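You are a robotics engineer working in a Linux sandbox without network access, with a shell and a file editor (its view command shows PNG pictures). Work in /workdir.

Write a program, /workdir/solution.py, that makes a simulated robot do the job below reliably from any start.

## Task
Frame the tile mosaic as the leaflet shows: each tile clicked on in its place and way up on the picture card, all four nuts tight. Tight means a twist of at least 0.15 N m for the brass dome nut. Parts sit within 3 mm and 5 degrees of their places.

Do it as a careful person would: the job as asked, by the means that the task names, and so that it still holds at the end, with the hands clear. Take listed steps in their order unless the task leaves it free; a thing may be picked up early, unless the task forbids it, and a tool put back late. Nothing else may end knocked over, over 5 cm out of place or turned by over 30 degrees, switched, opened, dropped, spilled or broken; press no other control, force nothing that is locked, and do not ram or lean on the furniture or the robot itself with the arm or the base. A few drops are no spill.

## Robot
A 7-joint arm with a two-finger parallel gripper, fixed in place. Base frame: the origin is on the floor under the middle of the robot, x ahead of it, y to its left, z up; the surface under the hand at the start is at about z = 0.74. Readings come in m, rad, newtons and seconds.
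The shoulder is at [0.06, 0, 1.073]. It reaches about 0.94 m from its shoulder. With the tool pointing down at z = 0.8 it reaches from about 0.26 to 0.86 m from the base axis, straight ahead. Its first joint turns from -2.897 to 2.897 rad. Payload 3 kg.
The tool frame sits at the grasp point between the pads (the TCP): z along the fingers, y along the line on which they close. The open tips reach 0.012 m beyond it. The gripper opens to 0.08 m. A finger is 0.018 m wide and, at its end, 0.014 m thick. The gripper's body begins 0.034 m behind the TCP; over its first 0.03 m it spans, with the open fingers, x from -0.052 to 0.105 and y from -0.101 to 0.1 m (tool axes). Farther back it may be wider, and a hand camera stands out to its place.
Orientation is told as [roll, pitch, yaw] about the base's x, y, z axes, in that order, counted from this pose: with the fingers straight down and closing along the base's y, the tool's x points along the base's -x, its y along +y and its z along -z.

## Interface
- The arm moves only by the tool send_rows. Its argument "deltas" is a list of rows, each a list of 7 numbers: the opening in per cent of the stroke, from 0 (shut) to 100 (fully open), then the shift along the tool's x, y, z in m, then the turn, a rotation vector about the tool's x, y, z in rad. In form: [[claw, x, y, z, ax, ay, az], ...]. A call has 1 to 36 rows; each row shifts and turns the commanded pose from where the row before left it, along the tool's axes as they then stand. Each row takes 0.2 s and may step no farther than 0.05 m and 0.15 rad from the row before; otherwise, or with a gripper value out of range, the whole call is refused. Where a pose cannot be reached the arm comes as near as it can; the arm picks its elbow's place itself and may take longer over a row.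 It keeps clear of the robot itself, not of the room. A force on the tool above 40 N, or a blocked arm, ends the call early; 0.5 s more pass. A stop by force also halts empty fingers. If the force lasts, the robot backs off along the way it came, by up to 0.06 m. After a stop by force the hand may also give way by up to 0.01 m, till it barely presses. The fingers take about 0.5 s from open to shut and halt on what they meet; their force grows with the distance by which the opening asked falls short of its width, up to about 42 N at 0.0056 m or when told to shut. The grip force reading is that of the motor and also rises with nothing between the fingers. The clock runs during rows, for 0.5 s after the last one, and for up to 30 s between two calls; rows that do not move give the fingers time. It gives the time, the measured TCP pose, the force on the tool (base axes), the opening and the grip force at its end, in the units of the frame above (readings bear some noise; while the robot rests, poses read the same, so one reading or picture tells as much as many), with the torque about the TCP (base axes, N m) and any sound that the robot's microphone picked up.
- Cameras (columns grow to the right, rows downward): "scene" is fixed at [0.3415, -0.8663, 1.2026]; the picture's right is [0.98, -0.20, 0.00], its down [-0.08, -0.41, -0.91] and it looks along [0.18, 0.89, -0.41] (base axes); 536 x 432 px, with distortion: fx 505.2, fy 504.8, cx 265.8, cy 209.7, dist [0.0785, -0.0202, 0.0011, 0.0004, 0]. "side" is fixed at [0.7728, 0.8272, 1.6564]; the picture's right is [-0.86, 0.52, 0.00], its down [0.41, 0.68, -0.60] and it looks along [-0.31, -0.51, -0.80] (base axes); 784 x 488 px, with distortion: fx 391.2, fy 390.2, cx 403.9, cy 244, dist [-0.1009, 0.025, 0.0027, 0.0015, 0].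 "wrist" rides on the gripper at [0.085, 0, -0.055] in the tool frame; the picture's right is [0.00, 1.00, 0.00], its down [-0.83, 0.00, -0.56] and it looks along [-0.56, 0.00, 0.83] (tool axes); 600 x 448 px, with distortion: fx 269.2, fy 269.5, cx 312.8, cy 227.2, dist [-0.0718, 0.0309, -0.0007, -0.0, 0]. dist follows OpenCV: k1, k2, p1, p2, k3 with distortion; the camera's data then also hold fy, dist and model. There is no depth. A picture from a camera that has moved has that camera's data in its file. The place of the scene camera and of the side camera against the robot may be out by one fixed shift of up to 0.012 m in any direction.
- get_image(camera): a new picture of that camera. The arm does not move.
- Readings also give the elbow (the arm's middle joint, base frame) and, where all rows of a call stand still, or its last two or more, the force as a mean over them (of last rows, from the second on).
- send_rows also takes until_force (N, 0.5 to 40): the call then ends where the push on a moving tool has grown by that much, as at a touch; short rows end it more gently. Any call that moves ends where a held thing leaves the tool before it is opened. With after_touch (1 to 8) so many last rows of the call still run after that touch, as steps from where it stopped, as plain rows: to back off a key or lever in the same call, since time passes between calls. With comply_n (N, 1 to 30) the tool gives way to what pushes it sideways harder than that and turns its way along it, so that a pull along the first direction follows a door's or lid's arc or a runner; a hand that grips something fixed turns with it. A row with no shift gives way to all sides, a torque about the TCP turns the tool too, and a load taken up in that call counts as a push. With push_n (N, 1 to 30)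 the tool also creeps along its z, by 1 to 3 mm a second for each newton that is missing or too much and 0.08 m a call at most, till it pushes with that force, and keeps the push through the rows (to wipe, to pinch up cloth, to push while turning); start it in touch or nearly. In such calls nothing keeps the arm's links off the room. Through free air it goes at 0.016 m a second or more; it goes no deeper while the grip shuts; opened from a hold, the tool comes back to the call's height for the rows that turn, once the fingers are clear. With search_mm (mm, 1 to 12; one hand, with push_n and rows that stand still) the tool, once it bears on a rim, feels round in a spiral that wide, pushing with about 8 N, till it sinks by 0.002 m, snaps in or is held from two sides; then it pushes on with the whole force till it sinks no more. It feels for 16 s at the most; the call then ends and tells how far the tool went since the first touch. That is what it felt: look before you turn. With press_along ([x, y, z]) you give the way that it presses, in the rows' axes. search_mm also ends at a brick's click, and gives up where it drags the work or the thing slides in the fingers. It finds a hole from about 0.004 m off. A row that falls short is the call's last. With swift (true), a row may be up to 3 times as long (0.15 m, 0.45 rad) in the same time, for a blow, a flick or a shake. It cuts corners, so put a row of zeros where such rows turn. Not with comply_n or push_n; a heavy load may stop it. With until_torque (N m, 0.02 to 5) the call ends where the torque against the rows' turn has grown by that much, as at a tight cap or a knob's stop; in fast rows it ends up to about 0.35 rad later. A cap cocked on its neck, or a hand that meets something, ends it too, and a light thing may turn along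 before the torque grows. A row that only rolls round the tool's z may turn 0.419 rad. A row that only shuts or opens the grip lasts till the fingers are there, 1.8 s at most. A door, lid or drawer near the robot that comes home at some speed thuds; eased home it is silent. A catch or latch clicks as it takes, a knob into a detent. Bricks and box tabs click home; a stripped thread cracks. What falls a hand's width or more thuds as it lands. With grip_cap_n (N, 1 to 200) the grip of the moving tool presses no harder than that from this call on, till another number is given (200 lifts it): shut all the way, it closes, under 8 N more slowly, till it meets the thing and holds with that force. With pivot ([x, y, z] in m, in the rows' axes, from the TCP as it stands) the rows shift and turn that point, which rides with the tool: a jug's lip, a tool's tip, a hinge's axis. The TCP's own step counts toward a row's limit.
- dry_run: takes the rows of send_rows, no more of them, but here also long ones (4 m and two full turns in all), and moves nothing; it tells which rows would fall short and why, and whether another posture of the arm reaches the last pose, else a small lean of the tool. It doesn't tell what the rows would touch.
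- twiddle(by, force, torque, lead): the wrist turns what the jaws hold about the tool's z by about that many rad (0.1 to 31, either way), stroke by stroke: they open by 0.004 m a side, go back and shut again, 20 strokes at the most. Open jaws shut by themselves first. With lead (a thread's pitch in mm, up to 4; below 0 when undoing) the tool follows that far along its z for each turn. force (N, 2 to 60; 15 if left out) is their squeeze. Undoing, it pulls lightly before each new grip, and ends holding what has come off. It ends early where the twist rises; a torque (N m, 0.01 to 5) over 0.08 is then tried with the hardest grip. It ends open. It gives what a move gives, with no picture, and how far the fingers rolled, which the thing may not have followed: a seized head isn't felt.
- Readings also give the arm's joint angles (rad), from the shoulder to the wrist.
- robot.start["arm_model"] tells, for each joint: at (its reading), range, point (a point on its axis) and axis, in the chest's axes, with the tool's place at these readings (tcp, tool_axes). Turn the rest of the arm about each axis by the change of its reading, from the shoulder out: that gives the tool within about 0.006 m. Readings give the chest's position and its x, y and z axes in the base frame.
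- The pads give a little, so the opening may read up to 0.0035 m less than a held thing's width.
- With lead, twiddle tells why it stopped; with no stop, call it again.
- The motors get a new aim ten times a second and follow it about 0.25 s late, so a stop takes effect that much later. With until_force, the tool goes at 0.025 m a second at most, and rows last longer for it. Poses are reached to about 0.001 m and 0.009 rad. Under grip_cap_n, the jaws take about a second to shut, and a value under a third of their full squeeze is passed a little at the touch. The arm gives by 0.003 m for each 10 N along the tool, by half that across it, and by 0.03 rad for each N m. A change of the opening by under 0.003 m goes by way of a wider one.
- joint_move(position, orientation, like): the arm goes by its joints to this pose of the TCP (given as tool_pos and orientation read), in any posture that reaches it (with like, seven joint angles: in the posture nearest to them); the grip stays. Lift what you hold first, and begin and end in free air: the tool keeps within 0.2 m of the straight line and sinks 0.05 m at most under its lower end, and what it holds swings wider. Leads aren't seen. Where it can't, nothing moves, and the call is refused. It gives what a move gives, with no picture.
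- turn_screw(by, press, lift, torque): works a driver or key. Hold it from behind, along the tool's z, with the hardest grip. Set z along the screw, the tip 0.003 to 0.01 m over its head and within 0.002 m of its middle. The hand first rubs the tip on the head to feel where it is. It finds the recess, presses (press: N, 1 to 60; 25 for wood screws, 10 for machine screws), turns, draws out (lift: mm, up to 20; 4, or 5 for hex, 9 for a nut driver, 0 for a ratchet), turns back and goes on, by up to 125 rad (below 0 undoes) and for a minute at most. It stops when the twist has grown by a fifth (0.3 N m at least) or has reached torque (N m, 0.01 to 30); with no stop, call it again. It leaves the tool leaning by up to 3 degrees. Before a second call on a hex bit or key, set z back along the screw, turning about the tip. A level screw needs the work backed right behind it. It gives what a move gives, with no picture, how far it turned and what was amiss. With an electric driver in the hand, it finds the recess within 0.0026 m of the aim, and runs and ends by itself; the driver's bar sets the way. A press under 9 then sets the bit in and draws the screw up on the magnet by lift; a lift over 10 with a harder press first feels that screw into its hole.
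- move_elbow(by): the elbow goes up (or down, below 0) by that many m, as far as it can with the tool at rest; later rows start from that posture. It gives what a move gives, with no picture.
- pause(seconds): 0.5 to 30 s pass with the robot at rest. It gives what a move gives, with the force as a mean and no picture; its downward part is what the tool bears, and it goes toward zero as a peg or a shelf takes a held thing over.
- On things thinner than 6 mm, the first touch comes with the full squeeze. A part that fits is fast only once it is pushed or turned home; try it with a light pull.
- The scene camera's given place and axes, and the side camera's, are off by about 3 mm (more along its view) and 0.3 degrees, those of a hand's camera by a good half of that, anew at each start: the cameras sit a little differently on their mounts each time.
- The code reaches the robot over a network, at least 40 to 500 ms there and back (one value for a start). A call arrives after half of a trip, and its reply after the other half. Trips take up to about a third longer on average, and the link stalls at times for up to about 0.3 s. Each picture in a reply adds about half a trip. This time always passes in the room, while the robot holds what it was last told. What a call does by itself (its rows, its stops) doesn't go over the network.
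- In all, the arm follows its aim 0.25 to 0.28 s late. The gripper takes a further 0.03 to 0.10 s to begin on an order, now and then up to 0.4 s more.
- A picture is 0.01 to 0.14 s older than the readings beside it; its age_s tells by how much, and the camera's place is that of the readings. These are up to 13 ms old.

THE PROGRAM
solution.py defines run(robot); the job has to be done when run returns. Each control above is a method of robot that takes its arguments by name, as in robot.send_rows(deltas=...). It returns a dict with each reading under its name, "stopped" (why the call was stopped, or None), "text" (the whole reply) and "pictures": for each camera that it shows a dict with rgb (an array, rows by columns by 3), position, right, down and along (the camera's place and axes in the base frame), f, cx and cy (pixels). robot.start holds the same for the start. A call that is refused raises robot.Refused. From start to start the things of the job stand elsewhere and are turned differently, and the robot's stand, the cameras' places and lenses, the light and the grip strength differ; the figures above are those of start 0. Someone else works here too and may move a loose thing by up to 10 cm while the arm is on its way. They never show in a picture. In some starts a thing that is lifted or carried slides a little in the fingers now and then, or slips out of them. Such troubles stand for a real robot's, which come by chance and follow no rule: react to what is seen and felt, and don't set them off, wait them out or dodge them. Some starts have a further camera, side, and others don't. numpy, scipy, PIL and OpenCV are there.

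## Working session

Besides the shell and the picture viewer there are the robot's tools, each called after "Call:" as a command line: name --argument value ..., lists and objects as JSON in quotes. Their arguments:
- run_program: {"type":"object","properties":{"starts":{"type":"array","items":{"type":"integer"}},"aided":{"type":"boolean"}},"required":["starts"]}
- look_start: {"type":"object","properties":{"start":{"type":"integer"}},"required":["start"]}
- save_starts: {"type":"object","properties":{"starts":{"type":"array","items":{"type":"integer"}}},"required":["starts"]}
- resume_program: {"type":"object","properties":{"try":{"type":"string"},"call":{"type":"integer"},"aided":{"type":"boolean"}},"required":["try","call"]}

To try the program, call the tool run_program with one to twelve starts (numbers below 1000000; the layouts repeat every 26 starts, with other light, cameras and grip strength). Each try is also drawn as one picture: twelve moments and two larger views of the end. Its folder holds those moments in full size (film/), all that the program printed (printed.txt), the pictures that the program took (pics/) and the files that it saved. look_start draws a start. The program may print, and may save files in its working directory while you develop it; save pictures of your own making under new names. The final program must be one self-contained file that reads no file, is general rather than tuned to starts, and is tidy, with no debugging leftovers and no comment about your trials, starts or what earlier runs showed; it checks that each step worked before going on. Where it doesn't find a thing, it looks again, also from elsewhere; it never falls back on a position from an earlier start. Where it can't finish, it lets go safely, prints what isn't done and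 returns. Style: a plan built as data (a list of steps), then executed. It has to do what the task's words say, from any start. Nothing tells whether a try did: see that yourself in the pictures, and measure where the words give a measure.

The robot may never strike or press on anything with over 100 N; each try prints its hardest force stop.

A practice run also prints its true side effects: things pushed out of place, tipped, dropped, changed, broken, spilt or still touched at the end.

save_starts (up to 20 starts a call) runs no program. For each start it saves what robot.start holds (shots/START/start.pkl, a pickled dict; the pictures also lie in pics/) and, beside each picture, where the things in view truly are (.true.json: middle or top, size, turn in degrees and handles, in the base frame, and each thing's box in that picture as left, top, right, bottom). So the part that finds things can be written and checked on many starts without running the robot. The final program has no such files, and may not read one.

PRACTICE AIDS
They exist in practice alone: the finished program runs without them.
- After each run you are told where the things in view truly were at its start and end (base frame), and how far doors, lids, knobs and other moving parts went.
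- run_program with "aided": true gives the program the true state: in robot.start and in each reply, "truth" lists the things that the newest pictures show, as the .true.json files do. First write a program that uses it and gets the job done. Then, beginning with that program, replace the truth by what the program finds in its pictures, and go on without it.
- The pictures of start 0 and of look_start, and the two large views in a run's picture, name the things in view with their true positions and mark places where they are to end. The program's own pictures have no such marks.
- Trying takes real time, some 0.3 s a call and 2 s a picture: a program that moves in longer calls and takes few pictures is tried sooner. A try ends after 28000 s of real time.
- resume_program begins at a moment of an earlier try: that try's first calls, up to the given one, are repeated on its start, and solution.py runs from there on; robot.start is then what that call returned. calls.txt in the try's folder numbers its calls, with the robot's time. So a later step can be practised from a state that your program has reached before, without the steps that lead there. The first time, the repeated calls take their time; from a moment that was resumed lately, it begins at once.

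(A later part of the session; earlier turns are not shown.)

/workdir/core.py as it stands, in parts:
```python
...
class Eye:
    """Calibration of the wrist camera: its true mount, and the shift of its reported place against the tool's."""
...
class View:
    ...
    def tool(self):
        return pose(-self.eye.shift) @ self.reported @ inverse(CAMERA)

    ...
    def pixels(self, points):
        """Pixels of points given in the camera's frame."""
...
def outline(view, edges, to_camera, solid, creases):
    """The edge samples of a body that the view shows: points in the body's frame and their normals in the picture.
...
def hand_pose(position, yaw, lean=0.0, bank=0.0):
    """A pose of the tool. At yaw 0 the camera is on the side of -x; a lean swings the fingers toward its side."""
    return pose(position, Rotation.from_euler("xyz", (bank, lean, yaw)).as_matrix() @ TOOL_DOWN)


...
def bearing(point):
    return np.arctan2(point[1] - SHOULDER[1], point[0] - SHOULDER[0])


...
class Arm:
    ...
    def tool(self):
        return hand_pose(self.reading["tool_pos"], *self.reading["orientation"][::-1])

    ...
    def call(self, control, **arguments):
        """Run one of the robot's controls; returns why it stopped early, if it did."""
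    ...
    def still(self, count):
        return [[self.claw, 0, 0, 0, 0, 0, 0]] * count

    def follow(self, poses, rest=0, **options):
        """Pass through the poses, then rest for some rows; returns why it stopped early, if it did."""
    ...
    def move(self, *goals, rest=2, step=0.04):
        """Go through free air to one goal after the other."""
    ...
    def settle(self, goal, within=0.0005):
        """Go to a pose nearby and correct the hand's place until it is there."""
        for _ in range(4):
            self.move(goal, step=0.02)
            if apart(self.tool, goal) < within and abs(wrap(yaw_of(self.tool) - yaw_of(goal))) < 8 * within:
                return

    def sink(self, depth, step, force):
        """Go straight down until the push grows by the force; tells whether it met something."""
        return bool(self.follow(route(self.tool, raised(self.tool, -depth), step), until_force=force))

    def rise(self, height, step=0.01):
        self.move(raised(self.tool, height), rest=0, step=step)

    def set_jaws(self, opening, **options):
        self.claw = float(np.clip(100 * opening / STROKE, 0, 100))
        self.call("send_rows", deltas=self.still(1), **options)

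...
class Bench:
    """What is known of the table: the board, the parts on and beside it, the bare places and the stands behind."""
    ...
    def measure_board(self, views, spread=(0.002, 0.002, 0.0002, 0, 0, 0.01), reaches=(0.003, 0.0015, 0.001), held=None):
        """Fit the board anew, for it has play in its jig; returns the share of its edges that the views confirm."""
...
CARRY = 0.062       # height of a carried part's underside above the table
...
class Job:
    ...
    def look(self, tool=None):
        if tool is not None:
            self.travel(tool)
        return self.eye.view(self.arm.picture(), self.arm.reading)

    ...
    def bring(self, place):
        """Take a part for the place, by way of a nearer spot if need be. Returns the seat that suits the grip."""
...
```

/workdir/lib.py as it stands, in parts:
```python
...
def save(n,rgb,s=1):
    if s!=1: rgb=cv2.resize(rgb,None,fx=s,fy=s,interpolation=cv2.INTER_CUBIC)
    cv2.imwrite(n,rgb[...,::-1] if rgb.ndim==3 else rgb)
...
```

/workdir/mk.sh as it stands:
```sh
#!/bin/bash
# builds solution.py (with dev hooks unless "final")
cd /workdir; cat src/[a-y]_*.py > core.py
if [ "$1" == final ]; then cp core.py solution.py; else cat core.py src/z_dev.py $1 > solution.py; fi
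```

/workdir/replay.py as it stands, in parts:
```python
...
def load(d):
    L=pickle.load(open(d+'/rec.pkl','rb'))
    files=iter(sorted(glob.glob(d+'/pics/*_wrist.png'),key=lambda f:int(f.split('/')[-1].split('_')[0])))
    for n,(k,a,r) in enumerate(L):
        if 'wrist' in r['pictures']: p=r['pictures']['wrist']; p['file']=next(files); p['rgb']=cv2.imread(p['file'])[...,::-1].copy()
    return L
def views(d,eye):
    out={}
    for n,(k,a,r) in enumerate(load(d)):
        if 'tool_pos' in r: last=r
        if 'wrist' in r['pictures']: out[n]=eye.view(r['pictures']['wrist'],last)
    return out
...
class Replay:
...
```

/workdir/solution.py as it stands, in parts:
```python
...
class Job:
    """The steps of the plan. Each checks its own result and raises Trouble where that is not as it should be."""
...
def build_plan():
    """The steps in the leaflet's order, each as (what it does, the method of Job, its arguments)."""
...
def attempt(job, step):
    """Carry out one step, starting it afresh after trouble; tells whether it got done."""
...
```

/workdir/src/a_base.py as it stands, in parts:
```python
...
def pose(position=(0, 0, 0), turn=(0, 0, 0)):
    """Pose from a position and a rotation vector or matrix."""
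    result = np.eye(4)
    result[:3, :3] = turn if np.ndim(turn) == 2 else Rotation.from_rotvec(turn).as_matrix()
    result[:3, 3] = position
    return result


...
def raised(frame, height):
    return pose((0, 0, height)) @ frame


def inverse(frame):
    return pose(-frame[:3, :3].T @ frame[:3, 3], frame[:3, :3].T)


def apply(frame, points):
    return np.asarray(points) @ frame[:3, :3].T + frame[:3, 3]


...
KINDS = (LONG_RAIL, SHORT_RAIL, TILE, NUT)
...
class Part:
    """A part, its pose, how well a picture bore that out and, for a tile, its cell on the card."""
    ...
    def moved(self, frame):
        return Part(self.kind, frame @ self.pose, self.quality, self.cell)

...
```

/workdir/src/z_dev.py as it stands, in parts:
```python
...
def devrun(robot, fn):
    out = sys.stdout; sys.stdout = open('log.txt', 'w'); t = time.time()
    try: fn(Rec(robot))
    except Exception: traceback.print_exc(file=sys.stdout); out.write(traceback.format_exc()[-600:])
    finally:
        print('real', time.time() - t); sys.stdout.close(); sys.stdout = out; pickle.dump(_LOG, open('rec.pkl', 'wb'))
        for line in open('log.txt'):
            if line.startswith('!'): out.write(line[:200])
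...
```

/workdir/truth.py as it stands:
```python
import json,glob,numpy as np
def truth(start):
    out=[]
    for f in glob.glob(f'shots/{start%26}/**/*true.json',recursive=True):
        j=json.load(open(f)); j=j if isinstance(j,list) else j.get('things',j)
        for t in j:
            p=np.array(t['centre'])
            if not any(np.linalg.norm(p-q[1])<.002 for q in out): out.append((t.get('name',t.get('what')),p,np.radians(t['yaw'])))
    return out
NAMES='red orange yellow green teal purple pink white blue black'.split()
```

View /workdir/runs/011_start26/film.png

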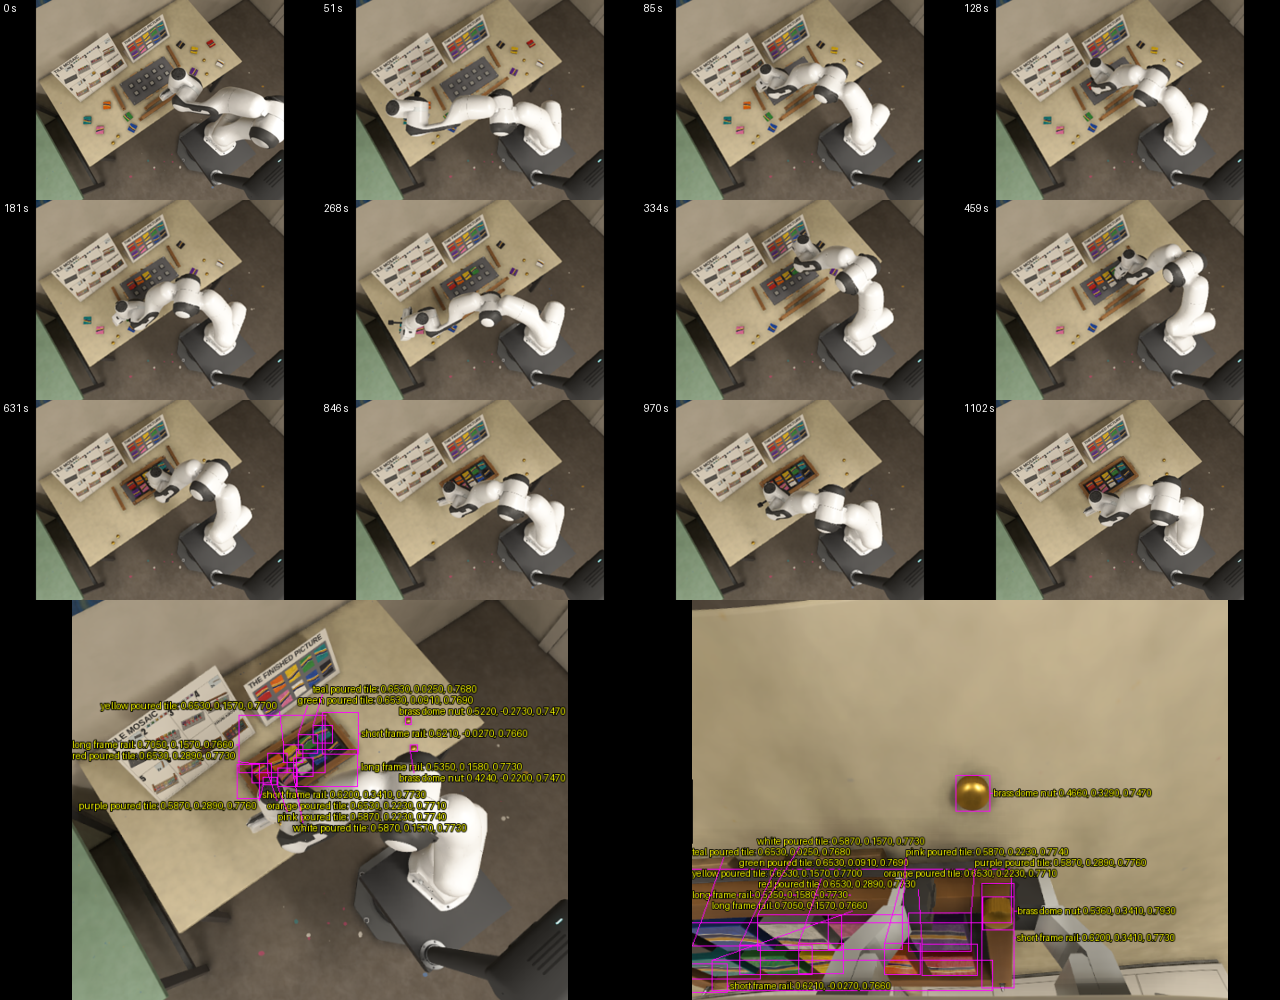

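```bash
cd /workdir && cat replay.py; awk '/grasp tile 5 of the bottom/{c++} /grasp the top rail/{exit} c==1' runs/011_start26/log.txt | cut -c1-260 | grep -v get_image | sed 's/stopped in row/STOP/; s/the force on the tool changed by as much as was asked; the commanded.*//' | head -70
```

```text
import glob, pickle, cv2, numpy as np
def load(d):
    L=pickle.load(open(d+'/rec.pkl','rb'))
    files=iter(sorted(glob.glob(d+'/pics/*_wrist.png'),key=lambda f:int(f.split('/')[-1].split('_')[0])))
    for n,(k,a,r) in enumerate(L):
        if 'wrist' in r['pictures']: p=r['pictures']['wrist']; p['file']=next(files); p['rgb']=cv2.imread(p['file'])[...,::-1].copy()
    return L
def views(d,eye):
    out={}
    for n,(k,a,r) in enumerate(load(d)):
        if 'tool_pos' in r: last=r
        if 'wrist' in r['pictures']: out[n]=eye.view(r['pictures']['wrist'],last)
    return out
class End(BaseException): pass
class Replay:
    class Refused(Exception): pass
    def __init__(s,d,stop=None): s.L=load(d); s.start=s.L[0][2]; s.n=0; s.stop=stop
    def __getattr__(s,k):
        def f(**a):
            s.n+=1
            if s.n>=len(s.L) or s.L[s.n][0]!=k or s.n==s.stop: raise End(f'at {s.n}: wanted {k}')
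            return s.L[s.n][2]
        return f
grasp tile 5 of the bottom row True 0.15 [ 0.7262 -0.2064  0.7555] [0.2386 0.     0.    ] 0.068
  [180] send n=13 claw=80.0 sum=[-104.2 -365.4   17. ] | t 424.4 [0.7267, -0.2082, 0.8296] [0.002, 0.0, 0.237] F [0.37, -0.4, 0.2] M [0.03, 0.0, 0.04] w 0.08  
  [182] send n=5 claw=68.0 sum=[-0.7  2.  50.1] | t 427.3 [0.727, -0.2043, 0.7802] [0.0, 0.0, 0.246] F [0.13, 0.1, 0.14] M [0.01, -0.01, 0.04] w 0.0681  
  [183] send n=3 claw=68.0 sum=[ 0.6 -1.7  0.7] | t 428.9 [0.727, -0.2059, 0.7804] [0.0, 0.0, 0.255] F [0.03, 0.14, 0.1] M [-0.02, -0.04, -0.02] w 0.0681  
  [184] send until_force=6 n=9 claw=68.0 sum=[ 0.   0.  24.9] | t 431.7 [0.7256, -0.2066, 0.7547] [0.002, 0.0, 0.255] F [-0.2, 0.3, 1.0] M [-0.01, -0.05, -0.02] w 0.0681  
  [185] send n=1 claw=0.0 sum=[0. 0. 0.] | t 433.6 [0.7257, -0.2066, 0.7551] [0.0, -0.002, 0.255] F [0.02, 0.17, -0.05] M [0.02, 0.0, 0.03] w 0.0493  
  [186] send n=6 claw=0.0 sum=[ -0.1   0.  -62. ] | t 435.9 [0.7257, -0.206, 0.8162] [0.0, 0.0, 0.255] F [0.8, 0.8, -0.4] M [-0.02, 0.0, -0.01] w 0.0493  
  [187] send n=25 claw=0.0 sum=[-157.5   85.2   -1.3] | t 441.9 [0.5932, 0.0165, 0.8191] [0.0, -0.005, 3.133] F [-0.09, 0.27, 0.03] M [0.01, -0.03, -0.02] w 0.0493  
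held tile [-0.585   0.1914  0.1035  0.1568 -1.0325 -0.6078] 0.85
board 0.84 [ 0.8101 -1.0928  0.6139] 1.1803033506941571
  [189] send n=4 claw=0.0 sum=[-0.2 -0.7 36.3] | t 444.5 [0.5929, 0.0165, 0.7828] [-0.002, 0.005, -3.142] F [0.17, -0.09, -0.46] M [0.01, 0.0, -0.02] w 0.0493  
  [190] send n=3 claw=0.0 sum=[-0.  -0.7 -0. ] | t 446.2 [0.593, 0.018, 0.7826] [0.005, 0.0, -3.142] F [-0.37, -0.14, -0.31] M [0.01, -0.01, 0.01] w 0.0493  
  [191] send n=3 claw=0.0 sum=[-0.1  0.8 -0.2] | t 447.8 [0.5926, 0.0171, 0.7825] [0.0, -0.007, -3.142] F [0.09, -0.08, -0.22] M [-0.02, 0.01, -0.01] w 0.0493  
  [192] send until_force=6 n=12 claw=0.0 sum=[ 0.1  0.  11.7] | t 450.3 [0.5935, 0.0173, 0.779] [0.0, -0.007, -3.142] F [-0.2, 0.5, 0.9] M [0.0, 0.01, -0.03] w 0.0493 STOP 7: 
left [0.6284 0.1012 5.1895]
  [193] send n=3 claw=0.0 sum=[0. 0. 0.] | t 452.0 [0.5936, 0.0173, 0.779] [0.0, -0.007, -3.142] F [-0.28, 0.09, 0.72] M [-0.01, 0.03, 0.03] w 0.0493  
  [194] send until_force=6 n=9 claw=0.0 sum=[0.1 0.  8.2] | t 453.9 [0.5936, 0.0173, 0.779] [0.0, -0.007, -3.142] F [0.4, -0.4, 1.1] M [0.01, 0.04, 0.04] w 0.0493 STOP 5: 
left [0.7284 0.1012 5.1895]
  [195] send push_n=6 search_mm=4 n=3 claw=0.0 sum=[0. 0. 0.] | t 457.7 [0.5913, 0.017, 0.7732] [0.0, -0.002, -3.14] F [-0.45, -0.57, 4.3] M [-0.01, -0.04, 0.0] w 0.0493 STOP 3: it sank and bears again, or is held from two sides; the commanded pose i
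  [196] send n=3 claw=0.0 sum=[0. 0. 0.] | t 459.4 [0.5913, 0.017, 0.7732] [0.0, -0.002, -3.14] F [-0.2, 0.14, -0.03] M [-0.01, -0.07, -0.03] w 0.0493  
  [197] send n=1 claw=61.3 sum=[0. 0. 0.] | t 460.8 [0.5913, 0.017, 0.7732] [0.0, -0.002, -3.14] F [0.03, 0.0, 0.31] M [0.02, -0.01, 0.02] w 0.0615  
  [198] send n=12 claw=61.3 sum=[ -0.1   0.  -75. ] | t 464.2 [0.5914, 0.0174, 0.8475] [0.0, -0.002, -3.14] F [0.23, -0.1, 0.18] M [0.0, 0.03, 0.0] w 0.0615  
sounds ['snap']
confirm tile 5 of the bottom row 0.89 [ 0.2525 -1.2312 -1.8393] [6.6679 1.1728 0.6771]
grasp tile 2 of the bottom row True 0.67 [0.5175 0.6261 0.7555] [2.5564 0.     0.    ] 0.068
  [200] send n=19 claw=80.0 sum=[-199.4 -571.4   17.1] | t 469.9 [0.5195, 0.6261, 0.8322] [-0.002, -0.002, 2.559] F [0.04, 0.36, -0.07] M [0.01, 0.0, -0.01] w 0.08  
  [202] send n=5 claw=68.0 sum=[-2.3  1.9 52.7] | t 472.7 [0.5153, 0.6267, 0.7779] [0.002, 0.005, 2.55] F [-0.07, -0.09, 0.03] M [-0.02, 0.01, -0.01] w 0.0679  
  [203] send n=3 claw=68.0 sum=[ 1.4  0.  -1.6] | t 474.3 [0.5166, 0.6261, 0.7794] [0.002, -0.004, 2.55] F [-0.23, -0.02, -0.19] M [-0.01, 0.02, 0.0] w 0.0679  
  [204] send until_force=6 n=8 claw=68.0 sum=[ 0.1 -0.  23.9] | t 476.9 [0.5161, 0.6246, 0.7549] [0.002, -0.004, 2.55] F [0.5, -0.8, 0.7] M [0.0, 0.01, -0.02] w 0.0679  
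  [205] send n=1 claw=0.0 sum=[0. 0. 0.] | t 478.9 [0.5162, 0.6246, 0.7549] [0.002, -0.004, 2.55] F [0.09, 0.04, 0.09] M [0.0, 0.03, -0.02] w 0.0491  
  [206] send n=6 claw=0.0 sum=[ -0.2   0.1 -62. ] | t 481.1 [0.5157, 0.6251, 0.8164] [0.002, -0.004, 2.55] F [0.0, 0.3, -1.2] M [0.0, 0.0, -0.02] w 0.0491  
  [207] send n=14 claw=0.0 sum=[189.5 364.2  -1.1] | t 485.0 [0.5919, 0.2133, 0.818] [0.001, 0.002, -3.14] F [-0.34, -0.5, 0.01] M [0.0, -0.03, 0.02] w 0.0491  
held tile [ -1.1813   0.1295  -0.794    0.3912 -30.5671   0.0004] 0.66
board 0.76 [ 1.2077 -0.8458  0.5853] 0.030124094546724958
  [209] send n=4 claw=0.0 sum=[ 0.5 -1.5 36.3] | t 487.7 [0.5938, 0.2155, 0.7817] [0.002, 0.026, 3.14] F [0.43, 0.16, -0.55] M [0.02, -0.02, 0.0] w 0.0491  
  [210] send n=3 claw=0.0 sum=[-1.1  0.7 -0.1] | t 489.4 [0.5931, 0.2147, 0.7817] [0.002, 0.026, 3.14] F [0.25, -0.22, -0.39] M [-0.01, -0.01, 0.01] w 0.0491  
  [211] send until_force=6 n=12 claw=0.0 sum=[-0.3 -0.  12. ] | t 492.1 [0.5916, 0.2155, 0.7782] [0.002, 0.026, 3.14] F [-1.0, 0.2, 0.8] M [-0.01, 0.04, 0.03] w 0.0491 STOP 8: 
left [-1.0691  0.7214  5.4684]
  [212] send n=3 claw=0.0 sum=[0. 0. 0.] | t 493.6 [0.592, 0.216, 0.7785] [0.002, 0.024, 3.142] F [-1.21, -1.49, 0.79] M [-0.02, 0.03, 0.07] w 0.0491  
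  [213] send until_force=6 n=9 claw=0.0 sum=[-0.2 -0.   8.8] | t 495.5 [0.5922, 0.2161, 0.7785] [0.002, 0.026, 3.142] F [-0.6, -0.9, 1.5] M [-0.03, 0.02, 0.03] w 0.0491 STOP 4: 
left [-0.4691  1.3214  5.7684]
  [214] send push_n=6 search_mm=4 n=3 claw=0.0 sum=[0. 0. 0.] | t 499.2 [0.5921, 0.2152, 0.773] [0.002, 0.007, 3.142] F [-1.32, -0.8, 4.25] M [0.0, 0.0, -0.01] w 0.0491 STOP 3: it sank and bears again, or is held from two sides; the commanded pose i 
  [215] send n=3 claw=0.0 sum=[0. 0. 0.] | t 500.8 [0.5921, 0.2152, 0.773] [0.002, 0.007, 3.142] F [-0.23, -0.36, -0.01] M [-0.01, -0.06, -0.01] w 0.0491  
  [216] send n=1 claw=52.5 sum=[0. 0. 0.] | t 502.5 [0.5921, 0.2151, 0.773] [0.002, 0.007, 3.142] F [-0.18, 0.24, -0.22] M [0.01, 0.05, 0.01] w 0.0519  {'heard': 'pop, pop'}
  [217] send n=12 claw=52.5 sum=[  0.5   0.1 -75. ] | t 505.9 [0.5916, 0.2168, 0.8476] [0.002, 0.007, 3.142] F [-0.28, 0.22, 0.15] M [0.01, 0.01, -0.02] w 0.0519  
sounds ['snap', 'pop']
confirm tile 2 of the bottom row 1.0 [-0.1943 -0.2904 -0.43  ] [ 7.5274 -0.2688 -2.976 ]
grasp tile 4 of the bottom row True 0.71 [0.4041 0.4406 0.7555] [2.0883 0.     0.    ] 0.068
  [219] send n=17 claw=80.0 sum=[-258.7 -104.1   16. ] | t 511.2 [0.4051, 0.4397, 0.8297] [0.0, 0.003, 2.086] F [-0.23, 0.17, 0.28] M [0.02, 0.01, 0.02] w 0.08  
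  [221] send n=5 claw=68.0 sum=[-1.7  0.7 50.2] | t 514.0 [0.4042, 0.4399, 0.7795] [0.0, 0.003, 2.086] F [0.17, -0.16, -0.19] M [0.03, 0.01, 0.02] w 0.0679  
  [222] send until_force=6 n=8 claw=68.0 sum=[-0.1  0.  24. ] | t 516.6 [0.4044, 0.4399, 0.7562] [0.0, 0.003, 2.086] F [0.2, 0.1, -0.1] M [0.04, 0.0, 0.01] w 0.0679  
  [223] send n=1 claw=0.0 sum=[0. 0. 0.] | t 518.6 [0.4044, 0.4405, 0.7563] [0.002, -0.002, 2.088] F [-0.17, -0.36, 1.92] M [-0.02, 0.01, -0.03] w 0.0491  
  [224] send n=6 claw=0.0 sum=[ -0.1   0.1 -62. ] | t 520.8 [0.4022, 0.4405, 0.8174] [0.002, -0.002, 2.088] F [-0.4, 0.6, -0.5] M [0.02, 0.0, -0.01] w 0.0491  
  [225] send n=19 claw=0.0 sum=[334.4 194.5  -1.8] | t 525.7 [0.5937, 0.0832, 0.819] [0.002, -0.003, 3.133] F [-0.11, -0.34, -0.1] M [0.01, 0.0, 0.01] w 0.0491  
held tile [ -2.2174   0.0597   0.3431   0.0741 -37.3323   0.5227] 0.72
board 0.75 [ 0.5748 -0.5508  0.6133] -0.0033718381995778567
  [227] send n=4 claw=0.0 sum=[-0.3 -0.2 34.7] | t 528.4 [0.5927, 0.0827, 0.7851] [0.0, 0.042, -3.14] F [-0.19, -0.38, -0.46] M [-0.02, -0.01, -0.01] w 0.0491  
  [228] send n=3 claw=0.0 sum=[ 0.9 -0.6  0.8] | t 530.0 [0.5931, 0.0834, 0.784] [0.003, 0.03, -3.14] F [-0.31, -0.18, 0.05] M [0.04, -0.01, -0.01] w 0.0491  
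  [229] send n=3 claw=0.0 sum=[ 0.5  0.1 -0.3] | t 531.6 [0.5939, 0.0823, 0.7848] [0.007, 0.037, -3.14] F [0.29, -0.26, -0.51] M [0.01, 0.02, 0.04] w 0.0491  
  [230] send n=3 claw=0.0 sum=[-0.3 -1.   0.4] | t 533.3 [0.5931, 0.0838, 0.784] [-0.005, 0.035, 3.135] F [0.09, -0.03, -0.18] M [0.01, 0.01, -0.03] w 0.0491  
  [231] send until_force=6 n=12 claw=0.0 sum=[-0.4  0.1 11.7] | t 535.7 [0.5928, 0.0838, 0.7808] [-0.005, 0.033, 3.135] F [-0.9, 0.0, 1.8] M [0.02, 0.02, 0.02] w 0.0491 STOP 7: 
left [-0.8375  0.4598  5.4625]
  [232] send n=3 claw=0.0 sum=[0. 0. 0.] | t 537.4 [0.594, 0.0831, 0.7811] [-0.003, 0.035, 3.134] F [-0.55, 0.51, 0.55] M [-0.03, 0.03, 0.01] w 0.0491  
  [233] send until_force=6 n=9 claw=0.0 sum=[-0.3  0.   8.8] | t 539.2 [0.5935, 0.0836, 0.7811] [-0.005, 0.033, 3.135] F [-0.3, -0.2, 1.8] M [-0.04, 0.03, -0.03] w 0.0491 STOP 4: 
left [-0.1375  0.2598  5.7625]
  [234] send push_n=6 search_mm=4 n=3 claw=0.0 sum=[0. 0. 0.] | t 543.0 [0.5927, 0.0831, 0.7746] [0.0, 0.016, 3.136] F [-1.23, 0.42, 4.06] M [0.01, -0.01, 0.0] w 0.0491 STOP 3: it sank and bears again, or is held from two sides; the commanded pose i 
  [235] send n=3 claw=0.0 sum=[0. 0. 0.] | t 544.6 [0.5927, 0.0831, 0.7746] [0.0, 0.016, 3.136] F [-0.13, -0.11, -0.07] M [-0.01, -0.03, 0.02] w 0.0491  
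  [236] send n=1 claw=52.5 sum=[0. 0. 0.] | t 546.4 [0.5927, 0.0831, 0.7746] [0.0, 0.016, 3.136] F [-0.05, -0.11, 0.53] M [-0.01, 0.01, -0.02] w 0.0522  {'heard': 'pop'}
  [237] send n=12 claw=52.5 sum=[  1.2   0.  -75. ] | t 549.8 [0.5932, 0.0831, 0.8504] [0.0, 0.016, 3.136] F [-0.06, -0.04, -0.22] M [0.0, 0.03, -0.03] w 0.0522  
sounds ['snap', 'pop']
```

```bash
cd /workdir && awk '/grasp tile 1 of the bottom/{c++} /grasp tile 3 of the bottom/{exit} c==1' runs/011_start26/log.txt | cut -c1-260 | grep -v get_image | sed 's/stopped in row/STOP/; s/the force on the tool changed by as much as was asked; the commanded.*//' | tail -14; awk '/grasp tile 5 of the top/{c++} c==1' runs/011_start26/log.txt | cut -c1-260 | head; cat lib.py | head -40; ls runs/011_start26/pics | head -5
```

```text
  [146] send n=3 claw=0.0 sum=[-1.2  0.1  0.5] | t 356.0 [0.5895, 0.2814, 0.7828] [0.002, -0.009, 0.0] F [-0.02, 0.11, -0.4] M [-0.02, 0.02, -0.01] w 0.0492  
  [147] send n=3 claw=0.0 sum=[-0.9 -0.6  0.3] | t 357.6 [0.5903, 0.2808, 0.7826] [0.002, -0.009, 0.0] F [0.31, 0.1, -0.39] M [0.0, 0.01, 0.0] w 0.0492  
  [148] send n=3 claw=0.0 sum=[-0.1  0.   0.1] | t 359.2 [0.5903, 0.2806, 0.7826] [-0.005, -0.003, -0.009] F [-0.21, 0.02, -0.51] M [0.01, -0.02, -0.02] w 0.0492  
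  [149] send until_force=6 n=13 claw=0.0 sum=[ 0.   0.1 12.1] | t 362.8 [0.5914, 0.2807, 0.7729] [0.0, 0.0, -0.009] F [1.4, 0.5, -1.7] M [0.2, 0.04, 0.07] w 0.0492 STOP 13: 
left [ 0.9537 -0.1153 -0.6175]
  [150] send n=3 claw=0.0 sum=[0. 0. 0.] | t 364.5 [0.591, 0.2809, 0.7745] [-0.005, -0.007, -0.009] F [3.0, 0.06, -1.95] M [0.01, -0.05, 0.05] w 0.0492  {'heard': 'pop'}
  [151] send n=1 claw=0.0 sum=[-0.4  0.   0.6] | t 365.7 [0.5909, 0.2805, 0.7739] [-0.003, -0.006, -0.009] F [2.0, 1.0, 1.7] M [0.02, -0.03, 0.06] w 0.0492  
  [152] send n=3 claw=0.0 sum=[0. 0. 0.] | t 367.3 [0.5916, 0.2808, 0.773] [0.0, -0.003, -0.009] F [3.95, 2.46, 0.45] M [0.18, 0.05, 0.02] w 0.0492  {'heard': 'snap'}
  [153] send n=1 claw=0.0 sum=[-0.6  0.4 -0.1] | t 368.6 [0.5916, 0.2808, 0.773] [-0.001, -0.002, -0.009] F [0.5, 0.9, 1.0] M [0.22, 0.03, 0.02] w 0.0492  
  [154] send n=3 claw=0.0 sum=[0. 0. 0.] | t 370.2 [0.5916, 0.2808, 0.773] [-0.001, -0.002, -0.009] F [0.28, -0.76, 0.03] M [0.13, 0.06, 0.04] w 0.0492  
  [155] send n=1 claw=61.2 sum=[0. 0. 0.] | t 371.6 [0.5916, 0.2808, 0.7731] [-0.001, -0.002, -0.009] F [0.19, -0.09, -0.11] M [-0.01, -0.02, -0.02] w 0.0614  
  [156] send n=12 claw=61.2 sum=[ -0.1  -0.1 -75. ] | t 375.1 [0.5905, 0.2798, 0.8462] [-0.001, -0.002, -0.009] F [-0.08, -0.07, -0.15] M [-0.02, -0.03, -0.03] w 0.0614  
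sounds ['snap', 'pop', 'snap']
confirm tile 1 of the bottom row 0.91 [-0.0903  0.6129 -0.8275] [ 5.8429  0.9084 -5.6773]
grasp tile 5 of the top row False 1.16 [0.6213 0.6563 0.7565] [-2.1201  0.58    0.    ] 0.068
  [91] send n=35 claw=80.0 sum=[-152.7 -404.4   31.7] | t 221.1 [0.6218, 0.6565, 0.8336] [0.004, 0.583, -2.119] F [0.09, 0.4, 0.3] M [0.0, 0.0, 0.01] w 0.0798  
  [92] get_image
  [93] send n=5 claw=68.0 sum=[-30.3  -0.8  43.6] | t 223.9 [0.6198, 0.656, 0.7796] [-0.003, 0.581, -2.131] F [-0.04, -0.04, -0.2] M [0.03, 0.02, -0.04] w 0.0681  
  [94] send until_force=6 n=8 claw=68.0 sum=[-12.7   0.1  19.3] | t 226.7 [0.6197, 0.6556, 0.7633] [-0.005, 0.581, -2.131] F [-0.5, -1.1, 0.4] M [-0.01, 0.01, -0.05] w 0.0681 stopped in row 8: the force on the tool changed by as much as was asked; the commande
! click on tile 5 of the top row: a finger met something beside the tile
  [95] send n=7 claw=68.0 sum=[ 34.7  -0.3 -52.9] | t 229.1 [0.6197, 0.6553, 0.8265] [-0.005, 0.581, -2.131] F [-0.7, 0.3, 0.5] M [0.01, -0.04, -0.01] w 0.0681  
  [96] send n=31 claw=68.0 sum=[  96.3   93.9 -262.5] | t 236.4 [0.5503, 0.5099, 1.09] [0.0, 0.0, 0.804] F [-0.36, 0.38, 0.19] M [-0.01, -0.01, 0.01] w 0.0681  
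  [97] get_image
  [98] send n=12 claw=68.0 sum=[ 171.  -286.3   23. ] | t 240.7 [0.5755, 0.1729, 1.101] [0.0, 0.497, 0.327] F [-0.19, -0.47, 0.43] M [-0.06, 0.0, -0.01] w 0.0681  
import numpy as np, cv2, pickle, json
from scipy.spatial.transform import Rotation as Rot
R0=np.diag([-1.,1,-1])
def rpy2R(o): return Rot.from_euler('xyz',o).as_matrix()@R0
def R2rpy(R): return Rot.from_matrix(R@R0).as_euler('xyz')
def camR(c): 
    M=np.array([c['right'],c['down'],c['along']],float)
    u,s,vt=np.linalg.svd(M); return u@vt
def K(c): return np.array([[c['f'],0,c['cx']],[0,c.get('fy',c['f']),c['cy']],[0,0,1.]])
def project(c,P):
    P=np.asarray(P,float); q=(P-np.array(c['position']))@camR(c).T
    x=q[...,0]/q[...,2]; y=q[...,1]/q[...,2]
    k1,k2,p1,p2,k3=c.get('dist',[0]*5); r=x*x+y*y; s=1+r*(k1+r*(k2+r*k3))
    return np.stack([c['f']*(x*s+2*p1*x*y+p2*(r+2*x*x))+c['cx'],c.get('fy',c['f'])*(y*s+p1*(r+2*y*y)+2*p2*x*y)+c['cy']],-1)
def ray(c,uv):
    p=cv2.undistortPointsIter(np.array(uv,float).reshape(-1,1,2),K(c),np.array(c.get('dist',[0]*5),float),None,None,(3,50,1e-9)).reshape(-1,2)
    d=np.c_[p,np.ones(len(p))]@camR(c); return d/np.linalg.norm(d,axis=1)[:,None]
def onz(c,uv,z):
    d=ray(c,uv); o=np.array(c['position']); return o+d*((z-o[2])/d[:,2])[:,None]
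def tri(obs):
    A=np.zeros((3,3));b=np.zeros(3)
    for c,uv in obs:
        d=ray(c,uv)[0]; M=np.eye(3)-np.outer(d,d); A+=M; b+=M@np.array(c['position'])
    return np.linalg.solve(A,b)
def load(p):
    c=json.load(open(p+'.json')); c['rgb']=cv2.imread(p+'.png')[...,::-1].copy(); return c
def save(n,rgb,s=1):
    if s!=1: rgb=cv2.resize(rgb,None,fx=s,fy=s,interpolation=cv2.INTER_CUBIC)
    cv2.imwrite(n,rgb[...,::-1] if rgb.ndim==3 else rgb)
def ortho(c,o,ex,ey,w,h,res):
    u,v=np.meshgrid((np.arange(int(w/res))-int(w/res)/2+.5)*res,(np.arange(int(h/res))-int(h/res)/2+.5)*res)
    P=np.array(o)+u[...,None]*np.array(ex)+v[...,None]*np.array(ey)
    uv=project(c,P).astype(np.float32)
    return cv2.remap(c['rgb'],uv[...,0],uv[...,1],cv2.INTER_CUBIC)
000_scene.json
000_scene.png
000_side.json
000_side.png
000_wrist.json
```

```bash
cd /workdir && cat > t8.py <<'E'
# replay run 011, pickle the job state at each step and at each held look
import sys, pickle, copy, numpy as np
import importlib.util
from replay import *
src=open('runs/011_start26/solution.py').read().split('# ================= dev hooks')[0]
open('core011.py','w').write(src)
import core011 as C
R=Replay('runs/011_start26')
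job=C.Job(R); held=[]; states={}
orig=C.Job.look_at_held
def lah(s,tool):
    before=s.held
    v=orig(s,tool); held.append((R.n,before.kind.name,before.pose,s.held.pose,s.bench.board.copy(),before.cell)); return v
C.Job.look_at_held=lah
import io, contextlib
try:
  with contextlib.redirect_stdout(io.StringIO()):
    for step in C.build_plan():
        b=job.bench
        if b: states[R.n]=dict(what=step[0],mount=job.eye.mount,shifts=list(job.eye.shifts),board=b.board,frame=b.frame,loose=[(p.kind.name,p.pose,p.cell) for p in b.loose],foot=b.stand_foot,table=b.table)
        C.attempt(job,step)
except End as e: print(e)
print({k:v['what'] for k,v in states.items()})
pickle.dump((states,held),open('s011.pkl','wb'))
print([(h[0],h[1],h[5]) for h in held])
E
time python3 t8.py
```

```text
at 394: wanted send_rows
{2: 'calibrate the camera', 10: 'read the picture card', 12: 'find the parts', 20: 'click on tile 1 of the top row', 35: 'click on tile 2 of the top row', 53: 'click on tile 3 of the top row', 68: 'click on tile 4 of the top row', 90: 'click on tile 5 of the top row', 136: 'click on tile 1 of the bottom row', 157: 'click on tile 3 of the bottom row', 179: 'click on tile 5 of the bottom row', 199: 'click on tile 2 of the bottom row', 218: 'click on tile 4 of the bottom row', 238: 'lay the top rail', 254: 'lay the bottom rail', 276: 'lay the left rail', 301: 'lay the right rail', 326: 'screw on the bottom left nut', 386: 'screw on the top right nut'}
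[(29, 'tile', np.int64(0)), (44, 'tile', np.int64(1)), (62, 'tile', np.int64(2)), (77, 'tile', np.int64(3)), (114, 'tile', np.int64(4)), (128, 'tile', np.int64(4)), (144, 'tile', np.int64(5)), (166, 'tile', np.int64(7)), (188, 'tile', np.int64(9)), (208, 'tile', np.int64(6)), (226, 'tile', np.int64(8)), (248, 'long rail', None), (264, 'long rail', None), (287, 'short rail', None), (314, 'short rail', None), (335, 'nut', None), (355, 'nut', None), (357, 'nut', None), (370, 'nut', None), (372, 'nut', None), (386, 'nut', None), (388, 'nut', None)]
real	0m17.393s
user	0m24.882s
sys	0m0.968s
```

```bash
cd /workdir && cat > t9.py <<'E'
from replay import *
import lib
L=load('runs/011_start26')
for n in (92,97,99,101,103,105,106,107,108,109): 
    if L[n][2]['pictures']: print(n,L[n][2]['pictures']['wrist']['file'])
E
python3 t9.py; grep -n '^  \[\(10[0-9]\|11[0-9]\)\]' runs/011_start26/log.txt | cut -c1-200; python3 -c "
from truth import *
for t in truth(0): print(t)"
```

```text
92 runs/011_start26/pics/117_wrist.png
97 runs/011_start26/pics/123_wrist.png
99 runs/011_start26/pics/125_wrist.png
101 runs/011_start26/pics/127_wrist.png
103 runs/011_start26/pics/130_wrist.png
105 runs/011_start26/pics/132_wrist.png
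107 runs/011_start26/pics/135_wrist.png
126:  [100] send n=15 claw=68.0 sum=[ -67.8 -445.7  -29. ] | t 245.5 [0.62, -0.2898, 1.1082] [-0.002, 0.302, -0.475] F [0.42, -0.22, -0.07] M [0.01, 0.01, 0.04] w 0.0681  
127:  [101] get_image
128:  [102] send n=14 claw=68.0 sum=[ 30.4  32.6 103.9] | t 253.5 [0.5545, -0.2615, 1.0174] [0.002, 0.302, 0.794] F [0.02, 0.17, -0.25] M [-0.03, 0.04, -0.01] w 0.0681  
129:  [103] get_image
130:  [104] send n=14 claw=68.0 sum=[-346.8  195.5 -108. ] | t 259.1 [0.526, 0.1637, 1.0187] [-0.003, 0.3, 1.609] F [0.13, 0.6, 0.01] M [0.0, 0.01, -0.03] w 0.0681  
131:  [105] get_image
133:  [106] send n=30 claw=80.0 sum=[-158.8 -405.1  167.1] | t 268.3 [0.5875, 0.6936, 0.8282] [0.002, 0.701, -2.169] F [0.51, 0.67, 0.09] M [0.0, 0.03, 0.02] w 0.0798  
134:  [107] get_image
135:  [108] send n=5 claw=68.0 sum=[-29.6  -0.4  37.4] | t 271.0 [0.5871, 0.6945, 0.7831] [0.002, 0.7, -2.177] F [-0.02, -0.09, -0.25] M [-0.02, 0.01, 0.0] w 0.0681  
136:  [109] send n=3 claw=68.0 sum=[-1.   0.5  2.6] | t 272.6 [0.5888, 0.6945, 0.7802] [0.002, 0.7, -2.177] F [0.16, 0.11, 0.06] M [-0.02, 0.01, 0.01] w 0.0681  
137:  [110] send until_force=6 n=8 claw=68.0 sum=[-15.3  -0.   18.1] | t 275.3 [0.5888, 0.6951, 0.7557] [0.002, 0.7, -2.178] F [-0.1, 0.2, 0.7] M [-0.02, -0.01, -0.04] w 0.0681  
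138:  [111] send n=1 claw=0.0 sum=[0. 0. 0.] | t 277.3 [0.589, 0.695, 0.7559] [-0.007, 0.7, -2.191] F [0.09, 0.09, -0.01] M [-0.02, 0.02, -0.02] w 0.0493  
139:  [112] send n=6 claw=0.0 sum=[ 39.9  -0.3 -47.4] | t 279.7 [0.5895, 0.6958, 0.8179] [-0.005, 0.7, -2.183] F [0.2, -0.8, -1.0] M [-0.01, -0.04, 0.02] w 0.0493  
140:  [113] send n=9 claw=0.0 sum=[-160.1   11.4 -134.9] | t 282.8 [0.4783, 0.5186, 0.8189] [-0.002, 0.7, -2.211] F [0.11, -0.81, 0.12] M [0.0, -0.02, -0.01] w 0.0493  
141:  [114] get_image
143:  [115] send n=5 claw=0.0 sum=[-34.9  -0.8  41.6] | t 285.6 [0.4762, 0.5189, 0.7634] [-0.014, 0.703, -2.216] F [0.27, -0.03, -0.3] M [0.0, -0.02, 0.0] w 0.0493  
144:  [116] send until_force=3 n=14 claw=0.0 sum=[-10.3   0.2  12.2] | t 288.6 [0.476, 0.519, 0.7558] [-0.012, 0.703, -2.214] F [-0.2, 0.6, 0.6] M [-0.01, -0.02, -0.01] w 0.0493 stopped in row 10: the
145:  [117] send n=3 claw=0.0 sum=[0. 0. 0.] | t 290.2 [0.476, 0.519, 0.7559] [-0.012, 0.703, -2.214] F [-0.01, 0.36, 0.58] M [-0.06, -0.05, 0.0] w 0.0493  
146:  [118] send n=1 claw=61.3 sum=[0. 0. 0.] | t 291.6 [0.476, 0.5191, 0.7559] [-0.012, 0.703, -2.214] F [-0.15, -0.18, 0.03] M [-0.04, -0.01, 0.0] w 0.0614  
147:  [119] send n=12 claw=61.3 sum=[ 48.5  -0.7 -57.2] | t 295.0 [0.4757, 0.5185, 0.8303] [-0.012, 0.703, -2.214] F [-0.29, -0.27, -0.21] M [0.0, -0.01, 0.0] w 0.0614  
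('long frame rail', array([0.423, 0.177, 0.75 ]), np.float64(-1.5707963267948966))
('short frame rail', array([0.634, 0.407, 0.75 ]), np.float64(-0.10471975511965978))
('long frame rail', array([0.472, 0.104, 0.75 ]), np.float64(-1.53588974175501))
('short frame rail', array([ 0.676, -0.102,  0.75 ]), np.float64(-0.13962634015954636))
('brass dome nut', array([0.393, 0.599, 0.747]), np.float64(-2.4609142453120048))
('brass dome nut', array([0.412, 0.55 , 0.747]), np.float64(2.652900463031381))
('brass dome nut', array([ 0.424, -0.22 ,  0.747]), np.float64(0.8901179185171081))
('brass dome nut', array([ 0.522, -0.273,  0.747]), np.float64(-2.2689280275926285))
('red poured tile', array([ 0.601, -0.4  ,  0.746]), np.float64(1.5009831567151235))
('orange poured tile', array([0.638, 0.5  , 0.746]), np.float64(1.0471975511965976))
('yellow poured tile', array([ 0.629, -0.263,  0.746]), np.float64(-2.426007660272118))
('green poured tile', array([0.485, 0.423, 0.746]), np.float64(0.06981317007977318))
('teal poured tile', array([0.624, 0.662, 0.746]), np.float64(1.0122909661567112))
('purple poured tile', array([ 0.492, -0.153,  0.746]), np.float64(-1.0821041362364843))
('pink poured tile', array([0.517, 0.626, 0.746]), np.float64(-2.1642082724729685))
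('white poured tile', array([ 0.432, -0.35 ,  0.746]), np.float64(-2.705260340591211))
```

```bash
cd /workdir && cat > t9.py <<'E'
from replay import *
import lib, pickle, core011 as C
states,held=pickle.load(open('s011.pkl','rb'))
eye=C.Eye(); V=views('runs/011_start26',eye); eye.mount=states[20]['mount']
ims=[V[92].rgb.astype(np.uint8),V[107].rgb.astype(np.uint8)]
lib.save('v/a.png',np.hstack(ims))
out=[]
for n,name,p0,p1,board,cell in held:
    if n in (29,77,188,208,226,335):
        v=V[n]; S=3
        im=cv2.resize(v.rgb.astype(np.uint8),None,fx=S,fy=S,interpolation=cv2.INTER_CUBIC)
        kind={k.name:k for k in C.KINDS}[name]
        tc=C.inverse(eye.mount)@p1
        pts,nrm=C.outline(v,kind.edges,tc,(),True)
        for u in v.pixels(C.apply(tc,pts)): cv2.circle(im,tuple(np.round((u+.5)*S-.5).astype(int)),1,(255,0,255),-1)
        out.append(im[230*S:400*S,200*S:430*S])
lib.save('v/b.png',np.vstack([np.hstack(out[:2]),np.hstack(out[2:4]),np.hstack(out[4:6])]))
E
python3 t9.py
```

```text
(no output)
```

View /workdir/v/a.png

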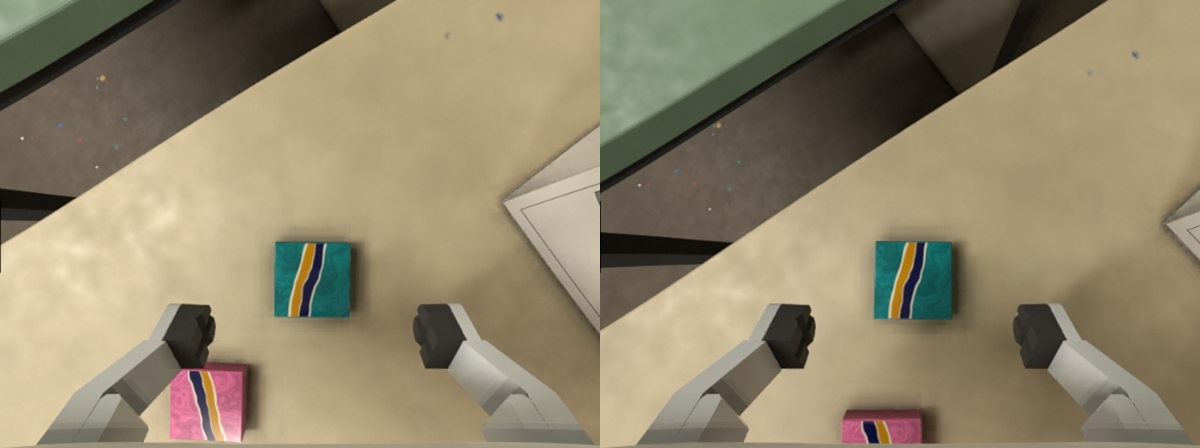

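View /workdir/v/b.png

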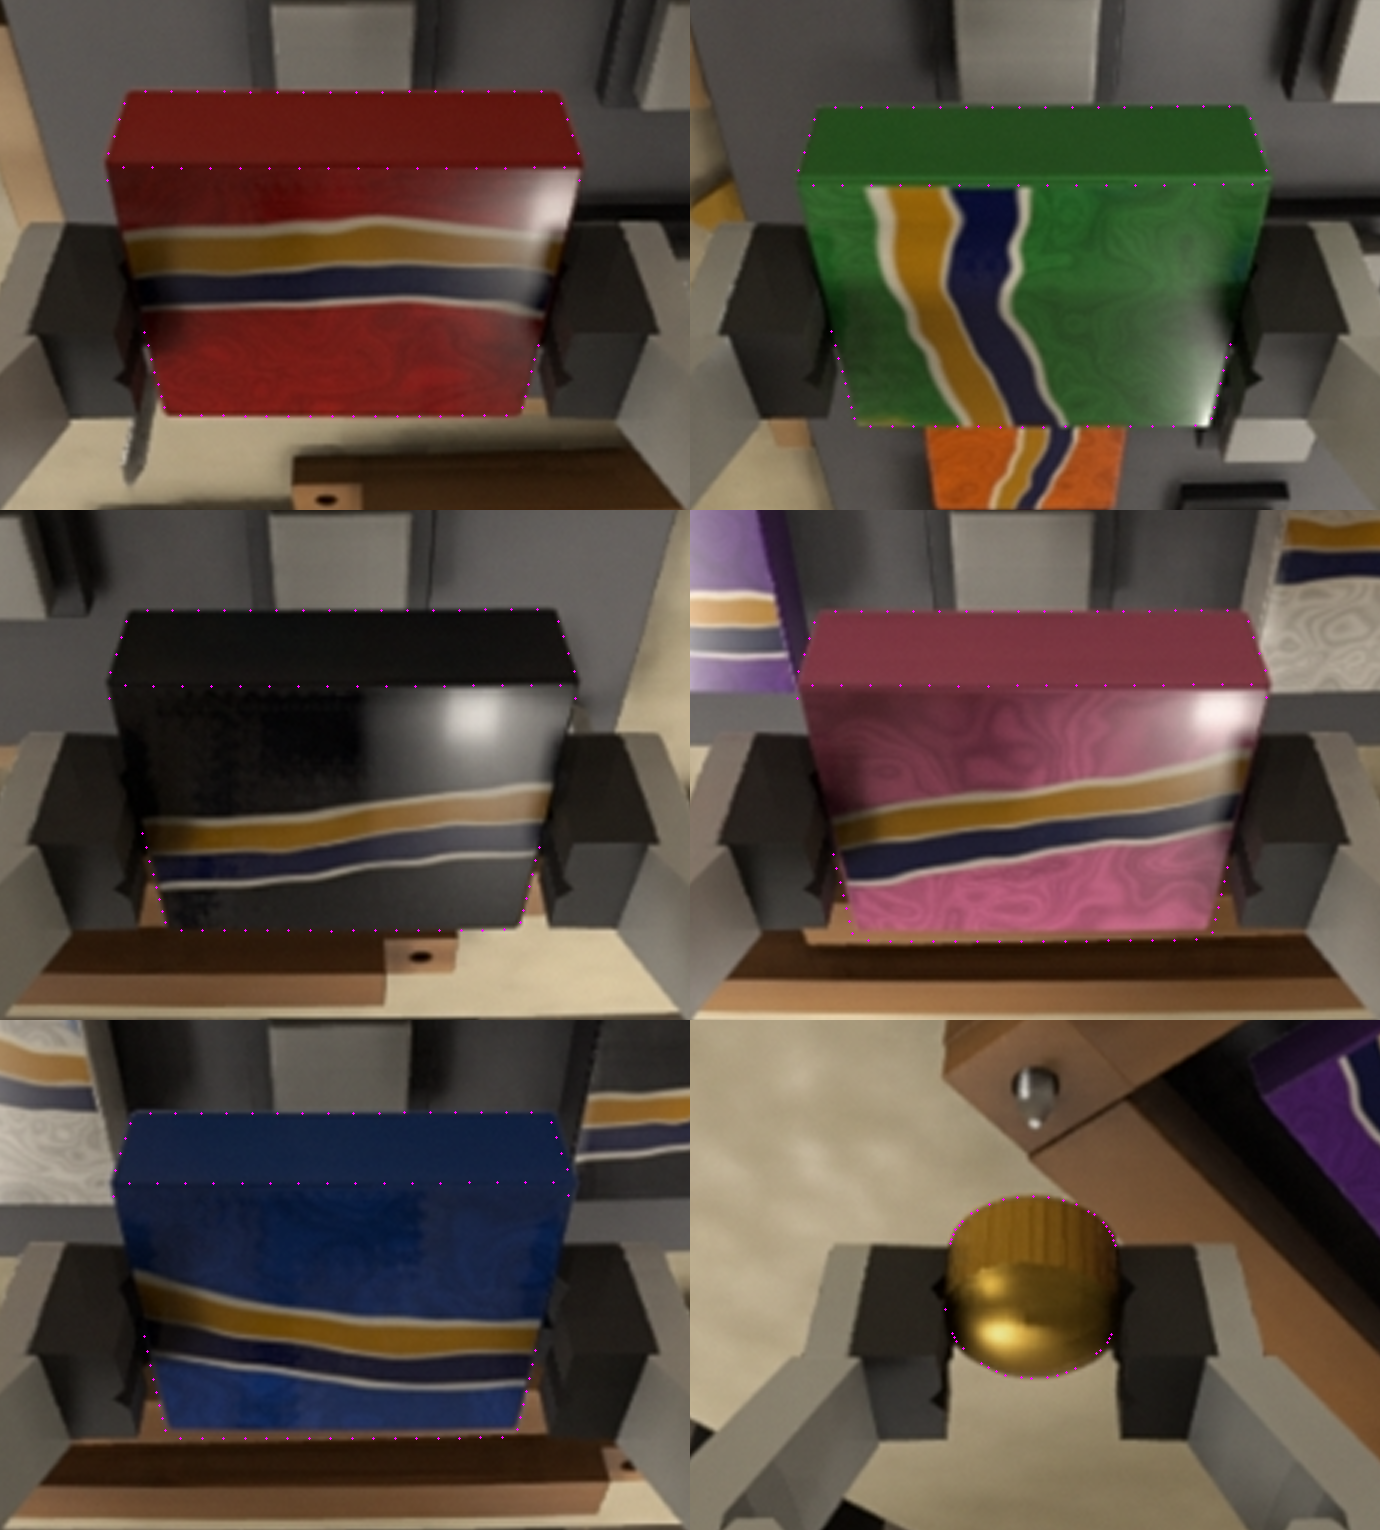

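```bash
cd /workdir
cat > x2.py <<'E'
def restore(robot, n):
    states,_=pickle.load(open('/workdir/s011.pkl','rb')); s=states[n]
    job=Job(robot); job.eye.mount=s['mount']; job.eye.shifts=s['shifts']
    b=job.bench=Bench(s['frame']); b.board=s['board'].copy(); b.board[2,3]=s['frame'][2,3]; b.stand_foot=s['foot']; b.table=s['table']
    kinds={k.name:k for k in KINDS}
    b.loose=[Part(kinds[k],p,1,c) for k,p,c in s['loose']]
    for what,act,args in build_plan():
        if what==s['what']: break
        if args: b.fitted[args[0]]=Part(args[0].kind,args[0].seat,cell=args[0].cell)
    job.arm.claw=100*job.arm.width/.08
    return job,args[0]
def nuts(r): return [(t['name'][:5],t.get('middle',t.get('top')),t.get('turn')) for t in r.get('truth',[]) if 'nut' in t['name']]
def exp(robot):
    job,place=restore(robot,326); arm=job.arm; b=job.bench
    seat=job.bring(place)
    view=job.look(raised(b.board@seat@inverse(job.held.pose),CARRY-seat[2,3]))
    print(b.measure_board([view],(.002,.002,0,0,0,.01),held=job.held.moved(view.tool)))
    goal=b.board@seat@inverse(job.held.pose)
    print('goal',goal[:3,3],'held',job.held.pose[:3,3])
    arm.settle(raised(goal,.012))
    arm.sink(.012,.001,4)
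    arm.follow([],rest=3)
    axis=(b.board@seat)[:3,3]
    hi,lo=bearing(axis)+2.8,bearing(axis)+.3
    def at(yaw,z): return hand_pose((axis[0],axis[1],z),yaw)
    z=arm.tool[2,3]
    arm.set_jaws(.029)
    for i in range(22):
        arm.move(at(hi,z),rest=1); arm.settle(at(hi,z))
        arm.set_jaws(0)
        st=arm.call('send_rows',deltas=[[0,0,0,.001*.25/6.283,0,0,.25]]*10,until_torque=.08)
        z-=.001*2.5/6.283
        r=robot.get_image(camera='wrist'); print('T',i,r.get('truth') and [t for t in r['truth'] if 'nut' in t['name']])
        if st: break
        arm.set_jaws(.029)
    for i in range(12):
        arm.call('send_rows',deltas=[[0,0,0,0,0,0,.02]]+arm.still(3))
        if abs(arm.reading['moment'][2])>.3: break
    r=robot.get_image(camera='wrist'); print('T',r.get('truth') and [t for t in r['truth'] if 'nut' in t['name']])
    arm.set_jaws(.035); arm.rise(.06); job.look()
def run(robot): devrun(robot,exp)
E
./mk.sh x2.py; tail -3 runs/011_start26/calls.txt; sed -n 325,328p runs/011_start26/calls.txt | cut -c1-150
```

```text
391 1096.4 s send_rows
392 1098.1 s send_rows
393 1101.5 s send_rows
325 754.3 s send_rows
326 754.9 s get_image
327 760.5 s send_rows
328 761.0 s get_image
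```

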